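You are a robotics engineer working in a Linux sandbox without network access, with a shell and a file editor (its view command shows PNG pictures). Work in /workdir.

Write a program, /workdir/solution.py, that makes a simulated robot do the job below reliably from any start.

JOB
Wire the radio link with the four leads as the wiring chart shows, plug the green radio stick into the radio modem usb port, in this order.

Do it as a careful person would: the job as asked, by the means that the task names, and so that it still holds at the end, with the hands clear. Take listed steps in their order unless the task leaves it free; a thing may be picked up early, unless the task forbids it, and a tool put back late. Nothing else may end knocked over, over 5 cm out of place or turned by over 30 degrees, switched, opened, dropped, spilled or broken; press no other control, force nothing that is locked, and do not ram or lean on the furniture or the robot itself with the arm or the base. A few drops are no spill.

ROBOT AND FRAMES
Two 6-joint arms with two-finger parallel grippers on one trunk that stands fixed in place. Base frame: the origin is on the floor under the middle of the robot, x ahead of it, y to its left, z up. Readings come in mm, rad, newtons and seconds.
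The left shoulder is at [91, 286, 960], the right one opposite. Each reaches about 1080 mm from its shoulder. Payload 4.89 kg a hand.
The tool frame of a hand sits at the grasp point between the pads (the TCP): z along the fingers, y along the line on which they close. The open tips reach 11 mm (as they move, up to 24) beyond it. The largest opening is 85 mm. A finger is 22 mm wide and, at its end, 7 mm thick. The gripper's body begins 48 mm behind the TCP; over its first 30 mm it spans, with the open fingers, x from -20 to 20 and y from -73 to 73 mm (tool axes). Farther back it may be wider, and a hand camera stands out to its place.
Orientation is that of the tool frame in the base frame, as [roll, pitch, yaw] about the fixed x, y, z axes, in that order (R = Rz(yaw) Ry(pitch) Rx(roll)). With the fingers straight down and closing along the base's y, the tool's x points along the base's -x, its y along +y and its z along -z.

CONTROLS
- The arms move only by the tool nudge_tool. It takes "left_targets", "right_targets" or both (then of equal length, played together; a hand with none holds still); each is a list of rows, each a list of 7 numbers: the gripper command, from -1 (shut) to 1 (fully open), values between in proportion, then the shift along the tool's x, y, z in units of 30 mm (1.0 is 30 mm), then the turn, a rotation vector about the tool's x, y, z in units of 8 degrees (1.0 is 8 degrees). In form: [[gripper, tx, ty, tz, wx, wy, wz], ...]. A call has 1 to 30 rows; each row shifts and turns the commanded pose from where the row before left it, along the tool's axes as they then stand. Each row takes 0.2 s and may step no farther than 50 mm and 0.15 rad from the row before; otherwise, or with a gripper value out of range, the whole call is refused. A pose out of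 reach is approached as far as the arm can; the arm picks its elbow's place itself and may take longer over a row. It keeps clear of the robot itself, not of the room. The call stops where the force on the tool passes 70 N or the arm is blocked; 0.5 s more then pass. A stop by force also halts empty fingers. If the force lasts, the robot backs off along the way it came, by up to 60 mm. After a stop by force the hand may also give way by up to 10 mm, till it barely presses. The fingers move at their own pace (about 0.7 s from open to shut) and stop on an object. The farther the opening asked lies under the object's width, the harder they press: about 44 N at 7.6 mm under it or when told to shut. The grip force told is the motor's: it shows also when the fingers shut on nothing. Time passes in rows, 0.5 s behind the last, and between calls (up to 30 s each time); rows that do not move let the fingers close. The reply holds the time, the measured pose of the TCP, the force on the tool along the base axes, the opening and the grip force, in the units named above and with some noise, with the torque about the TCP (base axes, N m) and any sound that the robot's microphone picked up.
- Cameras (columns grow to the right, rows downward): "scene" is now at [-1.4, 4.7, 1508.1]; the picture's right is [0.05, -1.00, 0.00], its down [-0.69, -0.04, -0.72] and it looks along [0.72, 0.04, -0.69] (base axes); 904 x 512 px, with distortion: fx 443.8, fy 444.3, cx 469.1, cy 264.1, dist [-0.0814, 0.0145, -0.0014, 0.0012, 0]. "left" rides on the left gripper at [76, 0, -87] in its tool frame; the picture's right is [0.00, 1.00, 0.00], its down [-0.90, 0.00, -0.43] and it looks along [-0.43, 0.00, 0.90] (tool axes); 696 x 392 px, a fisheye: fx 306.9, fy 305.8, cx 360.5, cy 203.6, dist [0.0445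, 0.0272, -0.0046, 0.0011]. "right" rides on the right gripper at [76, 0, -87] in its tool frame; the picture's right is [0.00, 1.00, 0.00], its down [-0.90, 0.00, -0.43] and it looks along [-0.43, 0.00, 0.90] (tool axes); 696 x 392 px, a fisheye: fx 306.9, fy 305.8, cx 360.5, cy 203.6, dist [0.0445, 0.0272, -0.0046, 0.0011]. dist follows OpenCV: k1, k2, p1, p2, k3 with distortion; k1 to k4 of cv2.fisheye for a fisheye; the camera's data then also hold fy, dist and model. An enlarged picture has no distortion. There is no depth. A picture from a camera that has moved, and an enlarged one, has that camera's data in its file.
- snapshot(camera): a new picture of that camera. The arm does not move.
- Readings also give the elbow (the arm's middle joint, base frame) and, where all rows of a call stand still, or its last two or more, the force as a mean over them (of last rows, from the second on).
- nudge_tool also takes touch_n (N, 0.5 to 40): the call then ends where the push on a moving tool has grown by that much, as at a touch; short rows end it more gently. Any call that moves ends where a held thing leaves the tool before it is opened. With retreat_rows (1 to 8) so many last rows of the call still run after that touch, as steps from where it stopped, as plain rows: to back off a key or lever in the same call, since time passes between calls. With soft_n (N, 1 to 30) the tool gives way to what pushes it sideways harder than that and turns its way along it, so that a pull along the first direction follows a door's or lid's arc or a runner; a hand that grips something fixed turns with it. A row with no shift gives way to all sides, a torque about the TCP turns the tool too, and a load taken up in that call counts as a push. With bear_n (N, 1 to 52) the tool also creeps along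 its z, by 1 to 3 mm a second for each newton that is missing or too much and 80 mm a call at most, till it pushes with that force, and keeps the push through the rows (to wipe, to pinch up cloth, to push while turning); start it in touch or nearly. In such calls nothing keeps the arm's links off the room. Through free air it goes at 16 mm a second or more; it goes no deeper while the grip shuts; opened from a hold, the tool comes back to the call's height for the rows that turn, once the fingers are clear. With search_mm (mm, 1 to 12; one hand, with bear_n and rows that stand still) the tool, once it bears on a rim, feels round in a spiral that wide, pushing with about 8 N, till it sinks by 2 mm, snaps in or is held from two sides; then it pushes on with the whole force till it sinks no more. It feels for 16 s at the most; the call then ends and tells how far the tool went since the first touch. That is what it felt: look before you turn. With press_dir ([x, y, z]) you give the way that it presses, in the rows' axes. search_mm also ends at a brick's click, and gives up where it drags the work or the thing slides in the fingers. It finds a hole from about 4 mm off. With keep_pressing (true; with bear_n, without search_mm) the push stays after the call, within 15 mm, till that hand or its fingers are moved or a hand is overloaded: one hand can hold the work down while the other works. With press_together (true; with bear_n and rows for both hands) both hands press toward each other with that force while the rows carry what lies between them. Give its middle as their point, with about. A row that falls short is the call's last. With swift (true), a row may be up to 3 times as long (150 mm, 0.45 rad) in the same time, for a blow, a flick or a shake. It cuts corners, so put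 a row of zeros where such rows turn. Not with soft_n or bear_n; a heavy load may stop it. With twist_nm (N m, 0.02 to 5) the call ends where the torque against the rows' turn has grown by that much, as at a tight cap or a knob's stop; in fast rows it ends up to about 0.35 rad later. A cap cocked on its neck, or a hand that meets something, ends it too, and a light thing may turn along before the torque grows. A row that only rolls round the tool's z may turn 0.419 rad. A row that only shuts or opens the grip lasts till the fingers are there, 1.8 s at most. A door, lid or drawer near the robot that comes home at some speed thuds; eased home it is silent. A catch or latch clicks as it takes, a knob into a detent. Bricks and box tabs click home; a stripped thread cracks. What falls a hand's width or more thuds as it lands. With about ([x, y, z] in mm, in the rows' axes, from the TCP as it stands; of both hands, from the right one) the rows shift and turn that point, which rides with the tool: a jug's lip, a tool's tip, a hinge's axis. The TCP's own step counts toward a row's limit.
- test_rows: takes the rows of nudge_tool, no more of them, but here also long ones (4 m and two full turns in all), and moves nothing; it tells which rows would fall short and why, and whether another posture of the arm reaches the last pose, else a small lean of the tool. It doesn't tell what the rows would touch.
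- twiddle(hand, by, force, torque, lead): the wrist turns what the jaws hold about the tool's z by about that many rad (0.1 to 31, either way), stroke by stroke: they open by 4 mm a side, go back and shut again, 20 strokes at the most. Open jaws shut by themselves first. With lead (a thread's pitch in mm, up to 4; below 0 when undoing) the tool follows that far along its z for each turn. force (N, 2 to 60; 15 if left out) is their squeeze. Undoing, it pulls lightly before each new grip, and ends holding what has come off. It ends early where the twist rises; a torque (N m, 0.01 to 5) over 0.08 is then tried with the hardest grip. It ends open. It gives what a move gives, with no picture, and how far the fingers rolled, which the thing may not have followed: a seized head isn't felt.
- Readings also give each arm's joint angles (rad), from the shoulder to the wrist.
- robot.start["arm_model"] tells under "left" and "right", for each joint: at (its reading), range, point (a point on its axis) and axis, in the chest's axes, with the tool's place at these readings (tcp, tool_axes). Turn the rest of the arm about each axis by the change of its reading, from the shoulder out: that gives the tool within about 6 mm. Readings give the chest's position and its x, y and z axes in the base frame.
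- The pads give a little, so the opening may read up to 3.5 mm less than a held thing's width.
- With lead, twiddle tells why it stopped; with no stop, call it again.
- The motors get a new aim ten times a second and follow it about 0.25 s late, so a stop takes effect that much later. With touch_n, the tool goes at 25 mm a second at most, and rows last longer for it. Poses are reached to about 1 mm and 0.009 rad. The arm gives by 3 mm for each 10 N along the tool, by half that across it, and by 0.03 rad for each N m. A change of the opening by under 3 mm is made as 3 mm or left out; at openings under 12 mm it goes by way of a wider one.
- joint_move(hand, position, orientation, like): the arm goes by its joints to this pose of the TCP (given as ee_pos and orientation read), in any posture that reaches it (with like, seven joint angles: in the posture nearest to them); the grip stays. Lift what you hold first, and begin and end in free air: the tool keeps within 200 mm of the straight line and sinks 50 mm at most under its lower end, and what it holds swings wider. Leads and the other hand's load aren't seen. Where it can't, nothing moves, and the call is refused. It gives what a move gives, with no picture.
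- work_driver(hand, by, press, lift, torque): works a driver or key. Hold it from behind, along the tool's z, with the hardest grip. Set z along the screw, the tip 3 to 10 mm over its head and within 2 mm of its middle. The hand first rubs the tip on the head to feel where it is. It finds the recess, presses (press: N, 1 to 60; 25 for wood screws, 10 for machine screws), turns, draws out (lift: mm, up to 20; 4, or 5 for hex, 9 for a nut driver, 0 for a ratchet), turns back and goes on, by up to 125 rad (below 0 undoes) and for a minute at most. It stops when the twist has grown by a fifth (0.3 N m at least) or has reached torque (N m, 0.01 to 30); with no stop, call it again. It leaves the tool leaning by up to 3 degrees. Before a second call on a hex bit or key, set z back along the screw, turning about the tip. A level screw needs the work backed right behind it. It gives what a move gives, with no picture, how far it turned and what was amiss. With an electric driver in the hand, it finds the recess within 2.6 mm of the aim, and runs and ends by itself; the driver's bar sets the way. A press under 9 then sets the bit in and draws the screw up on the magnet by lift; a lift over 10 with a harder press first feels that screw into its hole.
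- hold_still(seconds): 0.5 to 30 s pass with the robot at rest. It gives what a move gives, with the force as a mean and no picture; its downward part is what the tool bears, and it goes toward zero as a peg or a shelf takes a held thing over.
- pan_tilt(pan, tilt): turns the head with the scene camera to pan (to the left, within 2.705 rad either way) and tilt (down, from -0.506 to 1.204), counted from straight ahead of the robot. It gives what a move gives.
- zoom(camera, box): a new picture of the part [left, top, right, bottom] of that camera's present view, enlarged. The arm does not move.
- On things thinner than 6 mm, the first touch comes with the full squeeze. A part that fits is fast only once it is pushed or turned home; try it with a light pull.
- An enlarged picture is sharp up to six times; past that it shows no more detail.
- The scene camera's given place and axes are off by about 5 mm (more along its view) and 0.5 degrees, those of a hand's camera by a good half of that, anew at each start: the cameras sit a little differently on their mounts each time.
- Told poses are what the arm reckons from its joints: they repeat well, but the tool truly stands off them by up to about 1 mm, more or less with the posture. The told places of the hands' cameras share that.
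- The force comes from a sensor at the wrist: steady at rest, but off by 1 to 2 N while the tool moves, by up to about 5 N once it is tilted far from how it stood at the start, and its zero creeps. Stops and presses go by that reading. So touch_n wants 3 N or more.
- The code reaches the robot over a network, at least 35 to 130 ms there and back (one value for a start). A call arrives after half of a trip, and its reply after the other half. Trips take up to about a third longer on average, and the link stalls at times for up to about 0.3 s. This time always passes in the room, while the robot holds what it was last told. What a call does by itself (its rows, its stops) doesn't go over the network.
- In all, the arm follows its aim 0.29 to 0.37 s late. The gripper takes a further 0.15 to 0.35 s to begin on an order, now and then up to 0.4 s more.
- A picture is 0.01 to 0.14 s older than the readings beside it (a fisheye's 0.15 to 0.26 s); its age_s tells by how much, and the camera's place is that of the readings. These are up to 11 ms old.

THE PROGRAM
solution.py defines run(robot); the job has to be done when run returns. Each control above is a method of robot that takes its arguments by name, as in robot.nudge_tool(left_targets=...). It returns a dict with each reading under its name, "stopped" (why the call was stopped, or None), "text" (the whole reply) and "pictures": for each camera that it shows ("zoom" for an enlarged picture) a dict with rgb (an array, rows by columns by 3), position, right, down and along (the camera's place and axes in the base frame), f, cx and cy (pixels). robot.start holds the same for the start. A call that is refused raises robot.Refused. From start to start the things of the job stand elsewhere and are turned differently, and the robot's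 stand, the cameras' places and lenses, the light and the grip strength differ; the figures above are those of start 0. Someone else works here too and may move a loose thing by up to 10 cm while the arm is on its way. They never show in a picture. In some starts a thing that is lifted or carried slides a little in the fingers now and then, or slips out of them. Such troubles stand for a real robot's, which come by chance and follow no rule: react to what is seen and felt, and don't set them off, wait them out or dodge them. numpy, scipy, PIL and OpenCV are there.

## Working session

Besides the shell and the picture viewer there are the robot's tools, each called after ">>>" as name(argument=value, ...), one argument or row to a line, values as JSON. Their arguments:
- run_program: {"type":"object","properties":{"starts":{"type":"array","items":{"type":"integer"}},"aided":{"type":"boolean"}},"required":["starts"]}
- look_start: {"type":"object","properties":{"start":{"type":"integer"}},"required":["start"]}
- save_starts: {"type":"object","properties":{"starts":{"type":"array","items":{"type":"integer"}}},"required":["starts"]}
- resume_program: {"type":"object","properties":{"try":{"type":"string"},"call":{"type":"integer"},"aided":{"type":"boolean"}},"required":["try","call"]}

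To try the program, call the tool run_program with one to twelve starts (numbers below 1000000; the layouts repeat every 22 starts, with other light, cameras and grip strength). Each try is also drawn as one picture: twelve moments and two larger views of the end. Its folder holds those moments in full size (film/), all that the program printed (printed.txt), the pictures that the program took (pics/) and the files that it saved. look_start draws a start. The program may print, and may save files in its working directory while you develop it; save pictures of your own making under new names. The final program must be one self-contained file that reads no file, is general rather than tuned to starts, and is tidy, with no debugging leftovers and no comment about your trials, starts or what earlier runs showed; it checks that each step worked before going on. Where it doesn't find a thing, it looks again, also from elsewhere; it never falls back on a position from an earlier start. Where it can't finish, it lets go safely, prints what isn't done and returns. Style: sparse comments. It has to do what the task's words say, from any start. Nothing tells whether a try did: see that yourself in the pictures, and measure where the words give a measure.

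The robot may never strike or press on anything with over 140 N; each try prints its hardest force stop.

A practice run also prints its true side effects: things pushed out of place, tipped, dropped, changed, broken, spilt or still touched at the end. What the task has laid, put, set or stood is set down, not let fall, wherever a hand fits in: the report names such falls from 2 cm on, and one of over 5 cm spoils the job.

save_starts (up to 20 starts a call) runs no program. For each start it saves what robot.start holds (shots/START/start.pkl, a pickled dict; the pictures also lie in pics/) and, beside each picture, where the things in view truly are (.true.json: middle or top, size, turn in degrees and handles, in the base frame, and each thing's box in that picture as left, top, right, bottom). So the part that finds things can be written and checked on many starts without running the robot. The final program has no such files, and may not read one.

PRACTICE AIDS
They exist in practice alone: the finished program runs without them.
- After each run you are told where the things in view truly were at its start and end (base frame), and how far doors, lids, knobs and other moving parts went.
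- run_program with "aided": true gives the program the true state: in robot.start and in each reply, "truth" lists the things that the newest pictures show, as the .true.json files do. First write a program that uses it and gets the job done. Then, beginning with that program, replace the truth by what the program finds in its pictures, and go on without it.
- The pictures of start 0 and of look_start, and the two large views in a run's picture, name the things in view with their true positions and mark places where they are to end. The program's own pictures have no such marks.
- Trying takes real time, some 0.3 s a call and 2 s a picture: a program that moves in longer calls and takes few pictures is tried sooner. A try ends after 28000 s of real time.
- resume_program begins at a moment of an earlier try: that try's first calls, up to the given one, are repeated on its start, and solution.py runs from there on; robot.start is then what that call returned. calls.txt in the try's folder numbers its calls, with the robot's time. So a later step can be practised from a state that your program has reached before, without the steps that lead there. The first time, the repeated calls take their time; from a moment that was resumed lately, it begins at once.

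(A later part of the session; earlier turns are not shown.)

```bash
cd /workdir; cat src/a_geom.py src/b_bench.py
```

```text
"""Wire the radio link as its chart shows, then plug in the radio stick."""
import functools
import heapq
import itertools

import cv2
import numpy as np
from scipy import ndimage, optimize, sparse
from scipy.sparse.csgraph import dijkstra
from scipy.spatial.transform import Rotation

UP = np.array([0.0, 0.0, 1.0])


class Trouble(Exception):
    """A step did not work out."""


def unit(heading):
    return np.array([np.cos(heading), np.sin(heading), 0.0])


def wrap(angle):
    return (angle + np.pi) % (2 * np.pi) - np.pi


def rot(vector):
    return cv2.Rodrigues(np.asarray(vector, float))[0]


def rotvec(matrix):
    return Rotation.from_matrix(matrix).as_rotvec()


class Pose:
    def __init__(self, p, R=np.eye(3)):
        self.p, self.R = np.array(p, float), R

    @staticmethod
    def level(p, heading):
        return Pose(p, rot(UP * heading))

    @property
    def heading(self):
        return np.arctan2(self.R[1, 0], self.R[0, 0])

    def __call__(self, points):
        return np.asarray(points, float) @ self.R.T + self.p

    def __mul__(self, other):
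        return Pose(self(other.p), self.R @ other.R)

    def inv(self):
        return Pose(-self.R.T @ self.p, self.R.T)

    def shifted(self, by):
        return Pose(self.p + by, self.R)

    def varied(self, six):
        return self * Pose(six[:3], rot(six[3:]))


class View:
    """A picture with its camera; mount corrects the camera's told place."""

    def __init__(self, picture, mount=np.zeros(6)):
        self.rgb = np.asarray(picture["rgb"])
        u, _, v = np.linalg.svd(np.column_stack([picture[k] for k in ("right", "down", "along")]))
        self.told = Pose(picture["position"], u @ v)
        self.pose = self.told.varied(mount)
        self.focal = np.array([picture["f"], picture.get("fy", picture["f"])])
        self.centre = np.array([picture["cx"], picture["cy"]])
        self.model = picture.get("model")
        self.dist = picture.get("dist")

    def project(self, points, pose=None):
        x, y, z = np.moveaxis((pose or self.pose).inv()(points), -1, 0)
        if self.model == "fisheye":
            r = np.hypot(x, y) + 1e-9
            t = np.arctan2(r, z)
            s = t * np.polyval([*self.dist[3::-1], 1], t * t) / r
            a, b = x * s, y * s
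        else:
            z = np.maximum(z, 1e-3)
            a, b = np.clip(x / z, -9, 9), np.clip(y / z, -9, 9)
            if self.model:
                k1, k2, p1, p2, k3 = self.dist
                r2 = np.minimum(a * a + b * b, 2.5)
                s = np.polyval([k3, k2, k1, 1], r2)
                a, b = (a * s + 2 * p1 * a * b + p2 * (r2 + 2 * a * a),
                        b * s + 2 * p2 * a * b + p1 * (r2 + 2 * b * b))
        return np.stack([a, b], -1) * self.focal + self.centre

    def inside(self, pixels, margin=1):
        size = np.array(self.rgb.shape[1::-1])
        return ((pixels >= margin) & (pixels < size - 1 - margin)).all(-1)

    def sample(self, points, image=None):
        """Values of the picture at a 2-d array of points, and which of them it shows."""
        uv = self.project(points).astype(np.float32)
        image = self.rgb if image is None else image
        values = cv2.remap(image, uv[..., 0], uv[..., 1], cv2.INTER_LINEAR, borderMode=cv2.BORDER_REPLICATE)
        return values, self.inside(uv)


def grid(xs, ys, zs):
    return np.squeeze(np.stack(np.meshgrid(xs, ys, zs, indexing="ij"), -1)).astype(float)


def log_colour(rgb, blur):
    return np.log(cv2.GaussianBlur(rgb.astype(np.float32), (0, 0), blur) + 8)


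def resample(line, step):
    lengths = np.r_[0, np.cumsum(np.linalg.norm(np.diff(line, axis=0), axis=1))]
    at = np.linspace(0, lengths[-1], max(2, round(lengths[-1] / step) + 1))
    return np.column_stack([np.interp(at, lengths, column) for column in np.transpose(line)])


def cheapest_path(cost, start, goal):
    """The cells of the cheapest way across a grid of costs."""
    index = np.arange(cost.size).reshape(cost.shape)
    pairs = [(index[:-1], index[1:], 1), (index[:, :-1], index[:, 1:], 1),
             (index[:-1, :-1], index[1:, 1:], 1.41), (index[:-1, 1:], index[1:, :-1], 1.41)]
    a, b, weight = (np.concatenate(part) for part in zip(*[
        (i.ravel(), j.ravel(), length * (cost.flat[i.ravel()] + cost.flat[j.ravel()])) for i, j, length in pairs]))
    start, goal = (index[tuple(np.clip(np.int32(p), 0, np.subtract(cost.shape, 1)))] for p in (start, goal))
    before = dijkstra(sparse.csr_matrix((weight, (a, b)), (cost.size,) * 2), False, goal, True)[1]
    path = [start]
    while path[-1] != goal:
        path.append(before[path[-1]])
    return np.column_stack(np.unravel_index(path, cost.shape))


def disc(radius):
    return cv2.getStructuringElement(cv2.MORPH_ELLIPSE, (2 * radius + 1,) * 2)

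# The bench frame: x into the devices (their faces at 0), y to the left, z up from the bench top.
DEVICE_DEPTH, DEVICE_HEIGHT, PORT_HEIGHT = 90.0, 80.0, 40.0
DEVICES = (  # middle, width, colour, ports from left to right
    (360.5, 100.0, (52, 54, 57), (("12V", "barrel", 22), ("24V", "barrel", -22))),
    (227.0, 126.0, (222, 222, 220), (("DC", "barrel", 41), ("USB", "usb", 0), ("LAN", "network", -41))),
    (61.5, 164.0, (86, 92, 99), (("1", "network", 60), ("2", "network", 20),
                                  ("3", "network", -20), ("4", "network", -60))),
    (-91.5, 100.0, (45, 94, 100), (("NET", "network", 22), ("TRIG", "jack", -22))),
    (-209.5, 100.0, (180, 172, 149), (("IN", "jack", 21), ("OUT", "jack", -21))),
)
PORTS = {name: (np.array([0.0, middle + y, PORT_HEIGHT]), kind, colour)
         for middle, _, colour, ports in DEVICES for name, kind, y in ports}
MOUTHS = {"network": (13.0, 9.0), "usb": (13.0, 5.4), "barrel": (6.5,), "jack": (4.5,)}
USUAL_BENCH_HEIGHT, BENCH_COLOUR = 740.0, (145, 145, 147)


def guess_benches(view, count=8):
    """Places where the picture shows the colours of the row of devices, the best first."""
    cell, reach = 8.0, 53
    xs, ys = np.arange(-220, 1650, cell), np.arange(-1100, 1100, cell)
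    image = log_colour(view.rgb, 1.5)
    spots = []
    for x, z, light in ((-25.0, 0.0, None), (0.0, 26.0, 0), (28.0, DEVICE_HEIGHT, 20)):
        values, seen = view.sample(grid(xs, ys, USUAL_BENCH_HEIGHT + z), image)
        values = np.where(seen[..., None], values, 0)
        for (middle, width, colour, _), k in itertools.product(DEVICES, (-0.36, 0.36)):
            colour = np.float32(BENCH_COLOUR) if light is None else np.float32(colour) + light
            spots.append((values, [x, middle + width * k, 0], np.log(colour + 8)))
    found = []
    for heading in np.radians(np.arange(-81, 82, 3)):
        errors = []
        for values, point, colour in spots:
            i, j = np.round(rot(UP * heading) @ point / cell).astype(int)[:2] + reach
            errors.append(values[i:i + len(xs) - 2 * reach, j:j + len(ys) - 2 * reach] - colour)
        errors = np.array(errors)
        errors -= np.sort(errors, axis=0)[10:-10].mean(0)
        grey = errors.mean(-1)
        miss = (grey / 0.25) ** 2 + ((errors - grey[..., None]) ** 2).sum(-1) / 0.1 ** 2
        score = np.exp(-miss / 2).mean(0)
        i, j = np.unravel_index(score.argmax(), score.shape)
        found.append((score[i, j], xs[i + reach], ys[j + reach], heading))
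    return [Pose.level([x, y, USUAL_BENCH_HEIGHT], heading) for _, x, y, heading in sorted(found)[:-count - 1:-1]]


def locate_bench(view):
    """The bench's frame as the scene camera has it, or None."""
    for bench in guess_benches(view):
        view.pose = view.told
        for reach in (24, 8, 4):
            pixels = find_ports(view, bench, reach)
            if len(pixels) < 3:
                break
            bench, mounts, error = fit_bench(bench, [("scene", view, pixels)])
            view.pose = view.told.varied(mounts["scene"])
        trace("bench guess", bench.p, np.degrees(bench.heading), len(pixels))
        if len(pixels) >= 6 and error < 1.2:
            return bench
    return None


def port_pattern(name, cell, blur):
    _, kind, colour = PORTS[name]
    mouth = np.array(MOUTHS[kind]) / 2
    y, z = np.meshgrid(np.arange(-round(11 / cell), round(11 / cell) + 1) * cell,
                       np.arange(-round(8 / cell), round(8 / cell) + 1) * cell)
    out = np.hypot(y, z) - mouth[0] if len(mouth) == 1 else np.maximum(abs(y) - mouth[0], abs(z) - mouth[1])
    hole, ring = np.clip(0.5 - out / cell, 0, 1), np.clip(0.5 - (out - 0.7) / cell, 0, 1)
    pattern = 28 * hole + 165 * (ring - hole) + np.mean(colour) * (1 - ring)
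    return cv2.GaussianBlur(pattern.astype(np.float32), (0, 0), blur / cell)


def port_match(view, bench, name, reach, cell):
    """How well the port's pattern fits at each shift on its face."""
    middle = PORTS[name][0]
    away = np.linalg.norm(bench(middle) - view.pose.p)
    pattern = port_pattern(name, cell, max(0.25, 0.7 * away / view.focal[0]))
    n = round(reach / cell)
    rows, columns = (np.arange(-n - k // 2, n + k // 2 + 1) * cell for k in pattern.shape)
    points = np.swapaxes(grid(0, middle[1] + columns, middle[2] + rows), 0, 1)
    face, seen = view.sample(bench(points), view.rgb.mean(-1, dtype=np.float32))
    match = cv2.matchTemplate(face, pattern, cv2.TM_CCOEFF_NORMED)
    hidden = cv2.matchTemplate(np.float32(~seen), np.ones_like(pattern), cv2.TM_CCORR) > 0.5
    return np.where(hidden, 0, match)


def find_ports(view, bench, reach, names=PORTS):
    """Pixels of the ports that are seen within reach (mm) of where the bench puts them."""
    shift, near = np.zeros(3), min(reach, 5.0)
    if reach > near:
        total = sum(np.maximum(port_match(view, bench, name, reach, 0.5), 0) ** 2 for name in names)
        total = ndimage.gaussian_filter(ndimage.maximum_filter(total, 5), 2)
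        i, j = np.unravel_index(total.argmax(), total.shape)
        shift = bench.R @ (np.array([0, j, i]) - np.array([0, 1, 1]) * (len(total) // 2)) * 0.5
    bench, cell, pixels = bench.shifted(shift), 0.25, {}
    for name in names:
        match = port_match(view, bench, name, near, cell)
        i, j = np.unravel_index(match.argmax(), match.shape)
        if match[i, j] > 0.7 and 0 < min(i, j) and max(i, j) < len(match) - 1:
            fine = [(a - c) / (2 * (a - 2 * b + c) - 1e-9) for a, b, c in (match[i, j - 1:j + 2], match[i - 1:i + 2, j])]
            offset = np.array([0, j + fine[0] - len(match) // 2, i + fine[1] - len(match) // 2]) * cell
            pixels[name] = view.project(bench(PORTS[name][0] + offset))
    return pixels


def fit_bench(bench, sightings, finger_offsets={}):
    """Adjusts the bench and the cameras' mounts to sightings (camera, view, ports' pixels)."""
    cameras = sorted({camera for camera, _, _ in sightings})
    doubt = {"scene": [6] * 3 + [0.01] * 3, "left": [3] * 3 + [0.005] * 3, "right": [3] * 3 + [0.005] * 3}
    spread = np.concatenate([[200, 200, 30, 0.3]] + [doubt[c] for c in cameras])
    base = np.r_[bench.p, bench.heading, np.zeros(6 * len(cameras))]

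    def misses(x):
        x = base + x * spread
        frame, out = Pose.level(x[:3], x[3]), []
        for camera, view, pixels in sightings:
            k = 4 + 6 * cameras.index(camera)
            points = frame([PORTS[name][0] for name in pixels])
            mm = np.linalg.norm(points - view.told.p, axis=1, keepdims=True) / view.focal[0]
            out.append((view.project(points, view.told.varied(x[k:k + 6])) - list(pixels.values())) * mm)
        return np.concatenate(out).ravel()

    def cost(x):
        e = misses(x) / 0.3
        _, down, along = CAMERA.inv()(FINGER_MIDDLE)
        fingers = [(x * spread)[4 + 6 * k:10 + 6 * k] @ [1, 0, 0, 0, along, -down] + finger_offsets[c]
                   for k, c in enumerate(cameras) if c in finger_offsets]
        return np.r_[e / (1 + (e / 2) ** 2) ** 0.25, np.divide(fingers, 0.1), x]

    best = optimize.least_squares(cost, np.zeros(len(base))).x
    x = base + best * spread
    mounts = {c: x[4 + 6 * k:10 + 6 * k] for k, c in enumerate(cameras)}
    return Pose.level(x[:3], x[3]), mounts, np.sqrt(np.mean(misses(best) ** 2))
```

```bash
cd /workdir; cat src/c_arm.py src/d_hand.py
```

```text
STILL = [0.0] * 6
FINGER_MIDDLE = np.array([11.0, 0.0, -8.0])
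CAMERA = Pose([76.4, 0, -87.3], np.array([[0, -0.902, -0.431], [1, 0, 0], [0, -0.431, 0.902]]))


def tool_axes(heading, lean):
    """Fingers down, leaning towards the heading and closing across it."""
    return rot(UP * heading) @ rot([0, np.pi - lean, 0])


class Arm:
    def __init__(self, robot, side):
        self.robot, self.side, self.opening = robot, side, 85.0
        self.reply = robot.start
        self.aim, self.popped = self.pose, False
        model = robot.start["arm_model"][side]
        point, axis, tcp = (np.array(model[k]) for k in ("point", "axis", "tcp"))
        self.base = point[0] + robot.start["chest position"]
        self.upper, self.fore = (np.linalg.norm(np.cross(point[j] - point[i], axis[1])) for i, j in ((1, 3), (3, 4)))
        self.wrist = abs((point[6] - point[5]) @ axis[5])
        self.hand = abs((tcp - point[5]) @ axis[6])
        self.offset = (point[6] - point[0]) @ axis[1]

    @property
    def pose(self):
        return Pose(self.reply[self.side + "_ee_pos"],
                    Rotation.from_euler("xyz", self.reply[self.side + "_orientation"]).as_matrix())

    @property
    def gap(self):
        return self.reply[self.side + "_finger_gap"]

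    @property
    def squeeze(self):
        return self.reply[self.side + "_gripper_force"]

    @property
    def force(self):
        return np.array(self.reply[self.side + "_wrist_force"])

    def heard(self, sound):
        return any("heard" in line and sound in line for line in self.reply["text"].split("\n"))

    def posture(self, pose):
        """Reach to spare (mm), the arm's azimuth, the roll of its last joint, and points along its links."""
        centre = pose.p - self.hand * pose.R[:, 2] - self.base
        radius = max(np.hypot(*centre[:2]), 1.0)
        azimuth = np.arctan2(centre[1], centre[0]) - np.arcsin(np.clip(self.offset / radius, -1, 1))
        out, across = unit(azimuth), unit(azimuth + np.pi / 2)
        link = np.cross(pose.R[:, 2], across)
        link /= np.linalg.norm(link)
        roll = np.arctan2(-pose.R[:, 1] @ link, -pose.R[:, 0] @ link)
        side = self.offset * across
        wrist = centre - self.wrist * link - side
        span = np.linalg.norm(wrist)
        rise = np.arctan2(wrist[2], wrist @ out) + np.arccos(
            np.clip((span ** 2 + self.upper ** 2 - self.fore ** 2) / (2 * span * self.upper), -1, 1))
        elbow = self.upper * (np.cos(rise) * out + np.sin(rise) * UP)
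        points = self.base + np.array([side, elbow + side, elbow, wrist, wrist - 0.2 * side, wrist + side, centre])
        spare = min(self.upper + self.fore + 4 - span, wrist @ out - 60, span - 168, (3.0 - abs(roll)) * 100)
        return spare, azimuth, roll, points

    def call(self, rows, **options):
        grip = float(np.clip(self.opening / 42.5 - 1, -1, 1))
        rows = [[grip, *map(float, row)] for row in rows]
        self.reply = self.robot.nudge_tool(**{self.side + "_targets": rows}, **options)
        self.popped |= self.heard("pop")
        for row in np.array(rows):
            self.aim = self.aim.varied(np.r_[row[1:4] * 30, row[4:] * np.radians(8)])
        if self.reply["stopped"] or options.get("bear_n") or np.linalg.norm(self.aim.p - self.pose.p) > 4:
            self.aim = self.pose
        trace("   ", self.side, len(rows), "t", self.reply["time_s"], self.pose.p, "F", self.force, "gap", self.gap,
              (self.reply["stopped"] or "")[:110], *[l for l in self.reply["text"].split("\n") if "heard" in l])
        return self.reply["stopped"]

    def follow(self, poses, step=40.0, **options):
        """Moves through the poses; tells why it stopped short, or None."""
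        rows, at = [], self.aim
        for goal in poses:
            legs = [goal]
            swing, roll = np.subtract(self.posture(goal)[1:3], self.posture(at)[1:3])
            if abs(roll) > 2.0:
                legs.insert(0, Pose((at.p + goal.p) / 2, rot(UP * (swing + roll) / 2) @ at.R))
            for leg in legs:
                shift, turn = leg.p - at.p, rotvec(at.R.T @ leg.R)
                n = int(max(np.linalg.norm(shift) / step, np.linalg.norm(turn) / min(0.13, step / 200))) + 1
                for _ in range(n):
                    rows.append(np.r_[at.R.T @ shift / n / 30, turn / n / np.radians(8)])
                    at = Pose(at.p + shift / n, at.R @ rot(turn / n))
        for part in np.array_split(rows, -(-len(rows) // 30)):
            stopped = self.call(part, **options)
            if stopped:
                return stopped
        return None

    def move(self, *poses, step=40.0, exact=False):
        stopped = self.follow(poses, step)
        goal = poses[-1]
        miss = goal.p - self.pose.p
        if not stopped and np.linalg.norm(miss) > (0.6 if exact else 4):
            stopped = self.follow([Pose(self.aim.p + miss, goal.R)], step)
        if stopped or np.linalg.norm(goal.p - self.pose.p) > 5:
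            raise Trouble(f"the {self.side} hand did not get where it was sent")

    def fingers(self, opening):
        self.opening = opening
        self.call([STILL])


BENCH_FRONT, BENCH_BACK, BENCH_RIGHT, BENCH_LEFT = -300.0, 200.0, -335.0, 535.0
DEVICE_BOXES = [((0, m - w / 2, 0), (DEVICE_DEPTH, m + w / 2, h)) for (m, w, _, _), h in zip(DEVICES, (75, 80, 80, 80, 80))]
ROW_LEFT, ROW_RIGHT = DEVICE_BOXES[0][1][1], DEVICE_BOXES[-1][0][1]
FURNITURE = [((172, -160, 94), (260, 411, 420)), ((172, -120, 0), (260, 368, 420)),  # the chart and its posts
             ((-330, 563, -800), (260, 1100, 112)), ((40, 600, 0), (260, 1100, 270)),  # the drawer unit and its bins
             ((210, -2000, -800), (400, 2000, 2000))]  # the wall
OBSTACLES = np.array(DEVICE_BOXES + FURNITURE, float)


def corners(low, high):
    return np.array(list(itertools.product(*zip(low, high))), float)


def tip_length(gap):
    """How far the fingertips reach beyond the TCP."""
    return np.sqrt(57.5 ** 2 - (gap / 2 - 5.7) ** 2) - 33.2


def solid(*ends):
    """A six-sided solid from its two ends, each as (half its size along x, least y, most y, z)."""
    return np.array([[[(x, y, z) for x in (-w, w)] for y in (y0, y1)] for w, y0, y1, z in ends], float)


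def finger_parts(gap):
    """The fingers, their links and the palm in the tool frame."""
    g, t, wide, knuckle = gap / 2, tip_length(gap), 62.5 + 0.135 * gap, -63 - 0.27 * gap
    half = [solid((11, g, g + 7.5, t), (11, g, g + 7.5, t - 38)),
            solid((8, g, g + 14, t - 6), (8, g, g + 15.5, t - 38)),
            solid((13.5, g + 3, g + 20, t - 38), (13.5, g + 6, g + 32, t - 48)),
            solid((13.5, g + 16, g + 32, t - 48), (13.5, wide - 16, wide, knuckle + 2)),
            solid((13.5, 30, wide, knuckle + 2), (13.5, 30, wide, knuckle - 8)),
            solid((19.5, g + 1, g + 14, t - 38), (19.5, 6, 20, -80)),
            solid((20, 0, 22, -48), (20, 0, 44, -84)), solid((20, 0, 44, -84), (20, 0, 40, -105))]
    return half + [part * [1, -1, 1] for part in half]


@functools.lru_cache
def hand_points(gap):
    """Points all over the hand: the fingers, the round body, the camera on its bracket and the block opposite."""
    body = [solid((38.5, 0, 0, -104), (38.5, 0, 0, -200)) @ rot(UP * turn) for turn in np.arange(6) * np.pi / 6]
    extras = [corners(*box).reshape(2, 2, 2, 3) for box in
              (((68, -12, -118), (100, 12, -84)), ((38, -6, -128), (70, 6, -104)), ((-56, -20, -122), (-30, 20, -83)))]
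    blend = np.linspace([1, 0], [0, 1], 5)
    points = np.einsum("ai,bj,ck,nijkx->nabcx", blend, blend, blend[::2], finger_parts(gap) + body + extras)
    return np.unique(points.reshape(-1, 3).round(1), axis=0)


def clearance(points):
    """Least distance from points of the bench frame to the devices and the furniture."""
    beyond = np.maximum(OBSTACLES[:, None, 0] - points, points - OBSTACLES[:, None, 1])
    return (np.linalg.norm(np.maximum(beyond, 0), axis=-1) + np.minimum(beyond.max(-1), 0)).min()


def fill_hull(mask, pixels):
    hull = cv2.convexHull(np.float32(np.clip(pixels, -20000, 20000)).reshape(-1, 2))
    cv2.fillConvexPoly(mask, np.int32(np.round(hull * 16)), 1, shift=4)


def hand_mask(view, gap):
    """Where a hand camera's picture shows the hand itself."""
    mask = np.zeros(view.rgb.shape[:2], np.uint8)
    tool = view.told * CAMERA.inv()
    for part in finger_parts(gap):
        fill_hull(mask, view.project(tool(part.reshape(-1, 3))))
    return mask



def finger_offset(view, tool):
    """How far to the side a hand camera's data put the middle between the open fingers."""
    ys = np.arange(-350, 351) * 0.2
    faces, _ = view.sample(tool(FINGER_MIDDLE + grid(0, ys, np.arange(-15, 13, 0.5))))
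    edges = abs(ndimage.gaussian_filter1d(np.log(faces.mean(-1) + 8), 1.5, axis=0, order=1))
    edges = np.median(edges, axis=1) * (abs(ys) > 36)
    return (np.convolve(edges, edges)[640:761].argmax() - 60) * 0.1
```

```bash
cd /workdir; cat src/e_plugs.py src/f_cell.py
```

```text
class Shape:
    """A plug in its own frame: the origin in the middle of its body, x towards its nose."""

    def __init__(self, body, rounding, nose, tail):
        self.half = np.array(body) / 2
        front = self.half[0]
        self.tip, self.end = front + nose[0], -front - tail[0]
        ball = np.array([v for v in itertools.product((-1, 0, 1), repeat=3) if any(v)], float)
        ball *= rounding / np.linalg.norm(ball, axis=1, keepdims=True)
        self.body = (corners(rounding - self.half, self.half - rounding)[:, None] + ball).reshape(-1, 3)
        self.nose = corners((front, -nose[1] / 2, -nose[2] / 2), (self.tip, nose[1] / 2, nose[2] / 2))
        self.tail = self.cone(-front, tail[1] / 2, self.end, tail[2] / 2)
        self.cord = self.cone(self.end + 1, 2.4, self.end - 9, 2.4)

    @staticmethod
    def cone(x0, r0, x1, r1):
        turn = np.arange(16) * np.pi / 8
        return np.concatenate([np.c_[np.full(16, x), r * np.cos(turn), r * np.sin(turn)] for x, r in ((x0, r0), (x1, r1))])


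BOOT = (10.2, 10.4, 6.1)
NETWORK = Shape((31.7, 16, 15), 1.6, (13, 12, 8), BOOT)
SHAPES = {"blue": NETWORK, "yellow": NETWORK,
          "red": Shape((31.4, 15.9, 15), 3.3, (14, 3.5, 3.5), BOOT),
          "black": Shape((31.4, 15.75, 14.8), 3.3, (10, 5.5, 5.5), BOOT),
          "green": Shape((44, 20, 16), 2.6, (12, 12, 4.5), (23, 8.5, 8))}
LEADS = ("black", "yellow", "blue", "red")
CORD_LENGTH, CORD_RADIUS = 340.0, 2.4


def seat(colour, port):
    return Pose(PORTS[port][0] - [SHAPES[colour].half[0], 0, 0])


def tints(image):
    """From a logarithmic picture, for each colour one that rises by about 1 from the bench to that colour."""
    r, g, b = np.moveaxis(image, -1, 0)
    return {"blue": (b - np.maximum(r, g)) / 0.42, "red": (r - np.maximum(g, b)) / 0.85,
            "yellow": (np.minimum(r, g) - b) / 0.8, "green": (g - np.maximum(r, b)) / 0.5,
            "black": -np.maximum(np.maximum(r, g), b)}


def colour_maps(view, bench):
    """For each colour a picture that is about 1 on things of that colour and 0 elsewhere."""
    scale = view.focal[0] * max(-view.pose.R[2, 2], 0.4) / (view.pose.p[2] - bench.p[2])
    image = log_colour(view.rgb, float(np.clip(0.25 * scale, 0.6, 1.3)))
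    top = grid(np.arange(BENCH_FRONT, 150, 4), np.arange(BENCH_RIGHT, BENCH_LEFT, 4), 0)
    values, seen = view.sample(bench(top), image)
    seen &= ~behind_devices(bench.inv()(view.pose.p), top)
    values = values[seen] if seen.sum() > 30 else image.reshape(-1, 3)
    tint = values - values.mean(1, keepdims=True)
    grey = np.linalg.norm(tint - np.median(tint, axis=0), axis=1) < 0.15
    maps = tints(image - np.float32(np.median(values[grey] if grey.any() else values, axis=0)))
    dark = maps.pop("black")
    small = cv2.resize(dark, None, fx=min(1, 0.5 / scale), fy=min(1, 0.5 / scale), interpolation=cv2.INTER_AREA)
    around = cv2.morphologyEx(small, cv2.MORPH_OPEN, disc(11))
    around = cv2.resize(cv2.GaussianBlur(np.maximum(around, -0.15), (0, 0), 2), dark.shape[::-1])
    maps["black"] = (dark - around - 0.4) / 0.5 - 2 * np.clip(np.max(list(maps.values()), axis=0) - 0.3, 0, 1)
    return {name: np.clip(value, 0, 1.3).astype(np.float32) for name, value in maps.items()}


def behind_devices(eye, points):
    """Which points of the bench frame are hidden from eye by a device."""
    hidden = np.zeros(points.shape[:-1], bool)
    way = np.where(abs(points - eye) < 1e-6, 1e-6, points - eye)
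    for low, high in np.array(DEVICE_BOXES):
        a, b = (low - 2 - eye) / way, (high + 2 - eye) / way
        hidden |= np.minimum(a, b).max(-1) < np.minimum(np.maximum(a, b).min(-1), 1)
    return hidden


class Plan:
    """Colour maps of the bench top as seen from above, in cells of 1 mm."""

    def __init__(self, low, high):
        self.low = np.array(low, float)
        self.points = grid(np.arange(low[0], high[0]), np.arange(low[1], high[1]), 0)
        self.source = np.full(self.points.shape[:2], -1)
        self.high = {name: np.zeros(self.source.shape, np.float32) for name in SHAPES}
        self.flat = {name: np.zeros(self.source.shape, np.float32) for name in SHAPES}
        self.eyes = []
        self.views = []  # DEBUG

    def add(self, view, bench, hidden, radius=np.inf):
        """Enters what the view shows within radius of the point under the camera."""
        maps, eye = colour_maps(view, bench), bench.inv()(view.pose.p)
        self.views.append(view)  # DEBUG
        for layer, height in ((self.flat, 2.5), (self.high, 7.5)):
            points = self.points + UP * height
            covered, seen = view.sample(bench(points), hidden)
            seen &= (covered == 0) & ~behind_devices(eye, points) & (np.linalg.norm((points - eye)[..., :2], axis=-1) < radius)
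            for name in layer:
                layer[name][seen] = view.sample(bench(points), maps[name])[0][seen]
            x, y = self.points[..., 0], self.points[..., 1]
            layer["black"][(x < BENCH_FRONT + 2) | (y < BENCH_RIGHT + 2) | (y > BENCH_LEFT - 4)
                           | (x > -3) & (y > ROW_RIGHT - 3) & (y < ROW_LEFT + 3)] = 0
        self.source[seen] = len(self.eyes)
        self.eyes.append(eye)

    def read(self, layer, points):
        return ndimage.map_coordinates(layer, np.moveaxis(points[..., :2] - self.low, -1, 0), order=1, mode="nearest")

    def outline(self, colour, at, heading, size=45):
        """Weights that favour the plug's own outline and disfavour a band around it."""
        shape, frame = SHAPES[colour], Pose.level([*at, 7.5], heading)
        inner, spared = (np.zeros((2 * size + 1,) * 2, np.uint8) for _ in range(2))
        tails = [] if colour == "green" else [(inner, shape.tail), (inner, shape.cord)]
        stub = Shape.cone(shape.end, 3, shape.end - 18, 9)
        eye = self.eyes[int(self.read(self.source, at[None])[0])]
        for mask, part in [(inner, shape.body), (spared, stub), (spared, shape.nose), *tails]:
            ray = frame(part) - eye
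            flat = eye + ray * ((7.5 - eye[2]) / ray[:, 2:])
            fill_hull(mask, flat[:, 1::-1] - at[::-1] + size)
        band = (cv2.dilate(inner, np.ones((9, 9), np.uint8)) > 0) & (inner == 0) & (spared == 0)
        core = cv2.erode(inner, np.ones((3, 3), np.uint8))
        return np.float32(core / max(core.sum(), 1) - band / band.sum()), inner

    def find(self, colour, count):
        """Up to count plugs of a colour as (fit, pose in the bench frame), the clearest first."""
        pad = 60
        image = np.pad(np.minimum(self.high[colour], 1), pad)
        if colour == "black":
            others = np.uint8(np.max([self.high[name] for name in SHAPES if name != colour], axis=0) > 0.5)
            shade = cv2.dilate(cv2.morphologyEx(others, cv2.MORPH_OPEN, disc(5)), disc(11))
            image *= np.pad(1 - np.float32(0.5) * shade, pad, constant_values=1)
        cords = np.pad(cv2.dilate(np.minimum(self.high["black" if colour == "green" else colour], 1), disc(4)), pad)
        blobs, found = cv2.GaussianBlur(image, (0, 0), 5), []
        for _ in range(count + 4):
            i, j = np.unravel_index(blobs.argmax(), blobs.shape)
            if blobs[i, j] < 0.4:
                break
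            at, best = self.low + [i - pad, j - pad], None
            for heading in np.radians(np.arange(0, 360, 10)):
                weights, inner = self.outline(colour, at, heading)
                match = cv2.matchTemplate(image[i - 55:i + 56, j - 55:j + 56], weights, cv2.TM_CCORR)
                a, b = np.unravel_index(match.argmax(), match.shape)
                fit = rank = match[a, b]
                behind = [i + a - 10, j + b - 10] - np.outer(np.arange(32, 46), unit(heading)[:2])
                rank += 0.2 * ndimage.map_coordinates(cords, behind.T, order=1).mean()
                if best is None or rank > best[0]:
                    best = rank, fit, heading, i + a - 10, j + b - 10, inner
            _, fit, heading, a, b, inner = best
            cv2.circle(blobs, (int(j), int(i)), 11, 0, -1)
            if fit > 0.35:
                found.append((fit, Pose.level([*(self.low + [a - pad, b - pad]), SHAPES[colour].half[2]], heading)))
                for layer in (image, blobs):
                    layer[a - 45:a + 46, b - 45:b + 46] *= 1 - cv2.dilate(inner, np.ones((3, 3), np.uint8))
        return sorted(found, key=lambda f: -f[0])[:count]

    def cord(self, colour, plugs):
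        """The middle line of the cord between two plugs, in steps of 5 mm."""
        own = cv2.GaussianBlur(np.minimum(self.flat[colour], 1), (0, 0), 1.2)
        others = cv2.dilate(np.max([self.flat[name] for name in LEADS if name != colour], axis=0), disc(2))
        crossing = (others > 0.5) & (cv2.dilate(own, disc(7)) > 0.5)
        cost = 1 + 25 * np.clip(1 - own / 0.8, 0, 1) ** 2 * np.where(crossing, 0.35, 1)
        ends = [plug([SHAPES[colour].end, 0, 0])[:2] for plug in plugs]
        path = cheapest_path(cost[::2, ::2], *((end - self.low + 1) / 2 for end in ends)) * 2.0 + self.low
        return resample(ndimage.gaussian_filter1d(resample(path, 1), 4, axis=0, mode="nearest"), 5)


def contour(view, colour, pose, hidden):
    """Points of the plug (its own frame) on its visible outline, with outward normals in the picture."""
    shape = SHAPES[colour]
    parts = [shape.body] if colour == "green" else [shape.body, shape.tail]
    covers = {"green": [shape.tail], "black": [shape.cord, shape.nose]}.get(colour, [shape.cord])
    scale = view.focal[0] / np.linalg.norm(pose.p - view.pose.p)
    hulls = [cv2.convexHull(np.float32(view.project(pose(part)))) for part in parts + covers]
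    points, normals = [], []
    for k, part in enumerate(parts):
        pixels = view.project(pose(part))
        ring = cv2.convexHull(np.float32(pixels), returnPoints=False).ravel()
        lengths = np.r_[0, np.cumsum(np.linalg.norm(pixels[np.roll(ring, -1)] - pixels[ring], axis=1))]
        for s in np.arange(0, lengths[-1], 0.8 * scale):
            n = np.searchsorted(lengths, s, "right") - 1
            a, b, w = ring[n], ring[(n + 1) % len(ring)], (s - lengths[n]) / (lengths[n + 1] - lengths[n])
            pixel, edge = pixels[a] * (1 - w) + pixels[b] * w, pixels[b] - pixels[a]
            normal = np.array([edge[1], -edge[0]]) / np.linalg.norm(edge)
            normal *= np.sign(normal @ (pixel - pixels.mean(0)))
            beside = pixel + normal * scale
            if view.inside(beside) and not hidden[int(beside[1]), int(beside[0])] and all(
                    cv2.pointPolygonTest(h, tuple(map(float, pixel)), True) < -0.7 * scale
                    for m, h in enumerate(hulls) if m != k):
                points.append(part[a] * (1 - w) + part[b] * w)
                normals.append(normal)
    return np.array(points).reshape(-1, 3), np.array(normals).reshape(-1, 2), scale


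def edge_lines(view, image, colour, pose, hidden, reach):
    """The outline's points and normals, and how sharp an edge lies at each step (mm) along the normals."""
    points, normals, scale = contour(view, colour, pose, hidden)
    steps = np.arange(-round(reach * 10), round(reach * 10) + 1) * 0.1
    line = view.project(pose(points))[:, None] + steps[:, None] * scale * normals[:, None]
    values = ndimage.map_coordinates(image, [line[..., 1], line[..., 0]], order=1, mode="nearest")
    if colour == "black":
        values = -np.exp(-values) / np.exp(-values).mean(1, keepdims=True)
    blur = max(2.0, 7 / scale)
    fall = -3.5 * blur * ndimage.gaussian_filter1d(values, blur, axis=1, order=1, mode="nearest")
    return points, normals / scale, steps, np.maximum(fall, -0.5 * fall) if colour == "black" else fall


def fit_plug(view, colour, start, spread, hidden):
    """Lays the plug's outline on the picture's edges, within spread of start; gives the pose and the share matched."""
    image = tints(log_colour(view.rgb, 0.7))[colour]
    spread, x, share = np.array(spread, float), np.zeros(6), 0.0
    full, least = (0.4, 0.1) if colour == "black" else (0.5, 0.2)

    def shifts(x, points, normals, pose):
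        return ((view.project(start.varied(x * spread)(points)) - view.project(pose(points))) * normals).sum(1)

    loosest = np.argsort(spread * [1, 1, 1, 8, 25, 25])[-3:]
    for span in (1.0, 0.25):
        pose = start.varied(x * spread)
        points, normals, steps, sharp = edge_lines(view, image, colour, pose, hidden, 14 * span)
        if len(points) < 15:
            return start, 0.0
        sharp = ndimage.maximum_filter1d(np.clip(sharp / full, 0, 1), 13 if span == 1 else 7, axis=1)
        slopes = np.array([shifts(x + 0.05 * np.eye(6)[k], points, normals, pose) / 0.05 for k in loosest])
        trials = grid(*[np.linspace(-span, span, 19 if span == 1 else 11)] * 3).reshape(-1, 3)
        index = np.clip(np.round((trials @ slopes - steps[0]) * 10).astype(int), 0, len(steps) - 1)
        score = sharp[np.arange(len(points)), index].mean(1) - 0.02 * ((trials + x[loosest]) ** 2).sum(1)
        x[loosest] += trials[score.argmax()]
    for reach in (1.6, 1.0, 0.8):
        pose = start.varied(x * spread)
        points, normals, steps, sharp = edge_lines(view, image, colour, pose, hidden, reach + 0.4)
        k = (sharp * np.maximum(1 - 0.6 * (steps / reach) ** 2, 0)).argmax(1)
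        good = sharp[np.arange(len(k)), k] > least
        if good.sum() < 12:
            return pose, 0.0

        def misses(x):
            return shifts(x, points[good], normals[good], pose) - steps[k[good]]

        def cost(x):
            e = misses(x) / (0.25 * reach)
            return np.r_[0.5 * e / np.sqrt(1 + e * e / 2), 2 * x]

        x = optimize.least_squares(cost, x).x
        share = (abs(misses(x)) < 0.5).sum() / len(points)
    return start.varied(x * spread), share


SURVEY = {  # the port row's y, the hand's heading and its lean in degrees
    "left": ((300, 0, 10), (230, 35, 40), (200, -35, 40), (60, -20, 15), (60, 0, 45)),
    "right": ((-150, 0, 10), (-120, -35, 40), (-60, 35, 40), (40, 20, 15), (40, 0, 45)),
}


class Cell:
    """The robot at its bench. Poses are in the bench frame unless they come from an arm."""

    def __init__(self, robot):
        self.robot = robot
        self.arms = {side: Arm(robot, side) for side in ("left", "right")}
        self.pictures = dict(robot.start["pictures"])
        self.mounts = {camera: np.zeros(6) for camera in self.pictures}
        self.offsets = {side: finger_offset(View(self.pictures[side]), arm.pose) for side, arm in self.arms.items()}
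        self.sightings, self.homes, self.bench = [], {}, None
        self.plugged = {}

    def where(self, arm):
        return self.bench.inv() * arm.pose

    def reach(self, arm, tool):
        """Millimetres to spare when the arm holds its hand there."""
        spare, _, _, links = arm.posture(self.bench * tool)
        links = self.bench.inv()(links)
        return min(spare, 90 - links[:, 0].max(), clearance(links[3:]) - 45)

    def room(self, arm, tools, gap):
        """The least distance of the hand from the devices and the furniture; negative if it is out of reach."""
        if not all(self.reach(arm, tool) > 8 for tool in tools):
            return -np.inf
        return min(clearance(tool(hand_points(gap))) for tool in tools)

    def move(self, arm, *tools, **options):
        arm.move(*(self.bench * tool for tool in tools), **options)

    def travel(self, arm, goal):
        """Takes the empty hand to goal over everything that is on the bench, with the other one at home."""
        for other in self.arms.values():
            if other is not arm:
                self.go_home(other)
        self.hop(arm, goal)

    def hop(self, arm, goal):
        start, points = self.where(arm), hand_points(round(arm.opening))
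        turn = rotvec(start.R.T @ goal.R)
        floor = min(start.p[2], goal.p[2], 70) if np.linalg.norm(goal.p - start.p) < 120 else 90
        for height in (floor, 130, 170, 240):
            a, b = (Pose([*p.p[:2], max(p.p[2], height)], p.R) for p in (start, goal))
            way = [Pose(a.p + (b.p - a.p) * t, a.R @ rot(turn * t)) for t in np.linspace(0, 1, 25)]
            room = [clearance(p(points)) for p in way]
            if min(room) >= min(15, room[0] - 1, room[-1] - 1):
                break
        self.move(arm, a, b, goal)

    def go_home(self, arm):
        if np.linalg.norm(arm.pose.p - self.homes[arm.side].p) > 10:
            self.hop(arm, self.bench.inv() * self.homes[arm.side])

    def find_home(self, arm):
        """A place for the hand that leaves the bench in the scene camera's view and the arm off the wall."""
        for azimuth in np.radians(np.arange(30, -41, -5)) * (1 if arm.side == "left" else -1):
            home = Pose(arm.base + 370 * unit(azimuth) + arm.offset * unit(azimuth + np.pi / 2) + 170 * UP,
                        tool_axes(azimuth, 0))
            if self.bench.inv()(arm.posture(home)[3])[:, 0].max() < 70:
                break
        return home

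    def look(self, camera, points=None):
        """A new picture, enlarged to just show the points if there are any."""
        if points is None:
            self.pictures[camera] = self.robot.snapshot(camera=camera)["pictures"][camera]
            return View(self.pictures[camera], self.mounts[camera])
        whole = View(self.pictures[camera], self.mounts[camera])
        if camera in self.arms:
            whole.pose = (self.arms[camera].pose * CAMERA).varied(self.mounts[camera])
        pixels, size = whole.project(self.bench(points)), whole.rgb.shape[1::-1]
        low = np.clip(pixels.min(0), 0, np.subtract(size, 40))
        high = np.clip(pixels.max(0), low + 39, np.subtract(size, 1))
        reply = self.robot.zoom(camera=camera, box=[int(v) for v in (*low, *high)])
        keep(reply)
        return View(reply["pictures"]["zoom"], self.mounts[camera])

    def note_ports(self, camera, view):
        """Improves the bench's place and the camera's mount by the ports in the view."""
        names = [name for name, (point, _, _) in PORTS.items()
                 if camera == "scene" or np.linalg.norm(self.bench(point) - view.pose.p) < 330]
        known = any(camera == sighting[0] for sighting in self.sightings)
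        pixels = find_ports(view, self.bench, 8 if known else 26, names) if names else {}
        trace("ports", camera, len(pixels))
        if len(pixels) >= 2:
            self.sightings.append((camera, view, pixels))
            self.bench, mounts, _ = fit_bench(self.bench, self.sightings, self.offsets)
            self.mounts.update(mounts)

    def scene_views(self):
        for arm in self.arms.values():
            self.go_home(arm)
        return [self.look("scene", corners((BENCH_FRONT - 80, y, 0), (20, y + 320, PORT_HEIGHT + 15)))
                for y in np.linspace(BENCH_RIGHT - 10, BENCH_LEFT - 310, 3)]

    def plugged_mask(self, view):
        mask = np.zeros(view.rgb.shape[:2], np.uint8)
        for port, colour in self.plugged.items():
            fill_hull(mask, view.project(self.bench(PORTS[port][0] + corners((-45, -12, -11), (0, 12, 11)))))
        return mask

    def overview(self):
        plan = Plan((BENCH_FRONT - 100, BENCH_RIGHT - 40), (BENCH_BACK, BENCH_LEFT + 25))
        for view in sorted(self.scene_views(), key=lambda view: view.focal[0]):
            plan.add(view, self.bench, self.plugged_mask(view))
        show(plan, self)
        return plan

    def look_down(self, plan, x, y):
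        """Adds to the plan what a hand's camera sees from above this place."""
        for lean, arm in itertools.product((0.0, 0.3, 0.6), self.arms.values()):
            axes = tool_axes(0, lean)
            tool = Pose([x, y, 0] - axes @ (CAMERA.p + 290 * CAMERA.R[:, 2]), axes)
            if self.room(arm, [tool], 85) > 15:
                arm.opening = 85.0
                self.travel(arm, tool)
                view = self.look(arm.side)
                plan.add(view, self.bench, hand_mask(view, arm.gap) | self.plugged_mask(view), 330)
                show(plan, self)
                return

    def survey(self):
        """Finds the bench and adjusts all three cameras on its ports."""
        self.bench = locate_bench(View(self.pictures["scene"]))
        for pan, tilt in ((0.15, 0.8), (0.6, 0.8), (-0.3, 0.8)):
            if self.bench is None:
                self.robot.pan_tilt(pan=pan, tilt=tilt)
                self.bench = locate_bench(self.look("scene"))
        if self.bench is None:
            raise Trouble("the devices of the radio link were not found")
        self.homes = {side: self.find_home(arm) for side, arm in self.arms.items()}
        for side, arm in self.arms.items():
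            arm.move(self.homes[side])
        self.note_ports("scene", self.look("scene"))
        for view in self.scene_views():
            self.note_ports("scene", view)
        for side, arm in self.arms.items():
            for y, heading, lean in SURVEY[side]:
                axes = tool_axes(*np.radians([heading, lean]))
                tool = Pose([0, y, PORT_HEIGHT] - axes @ (CAMERA.p + 220 * CAMERA.R[:, 2]), axes)
                if self.reach(arm, tool) > 15:
                    self.travel(arm, tool)
                    self.note_ports(side, self.look(side))
            if sum(side == sighting[0] for sighting in self.sightings) < 2:
                raise Trouble(f"the {side} hand's camera did not see the ports")
        trace("bench", self.bench.p, np.degrees(self.bench.heading), *[np.r_[m[:3], m[3:] * 1000] for m in self.mounts.values()])
```

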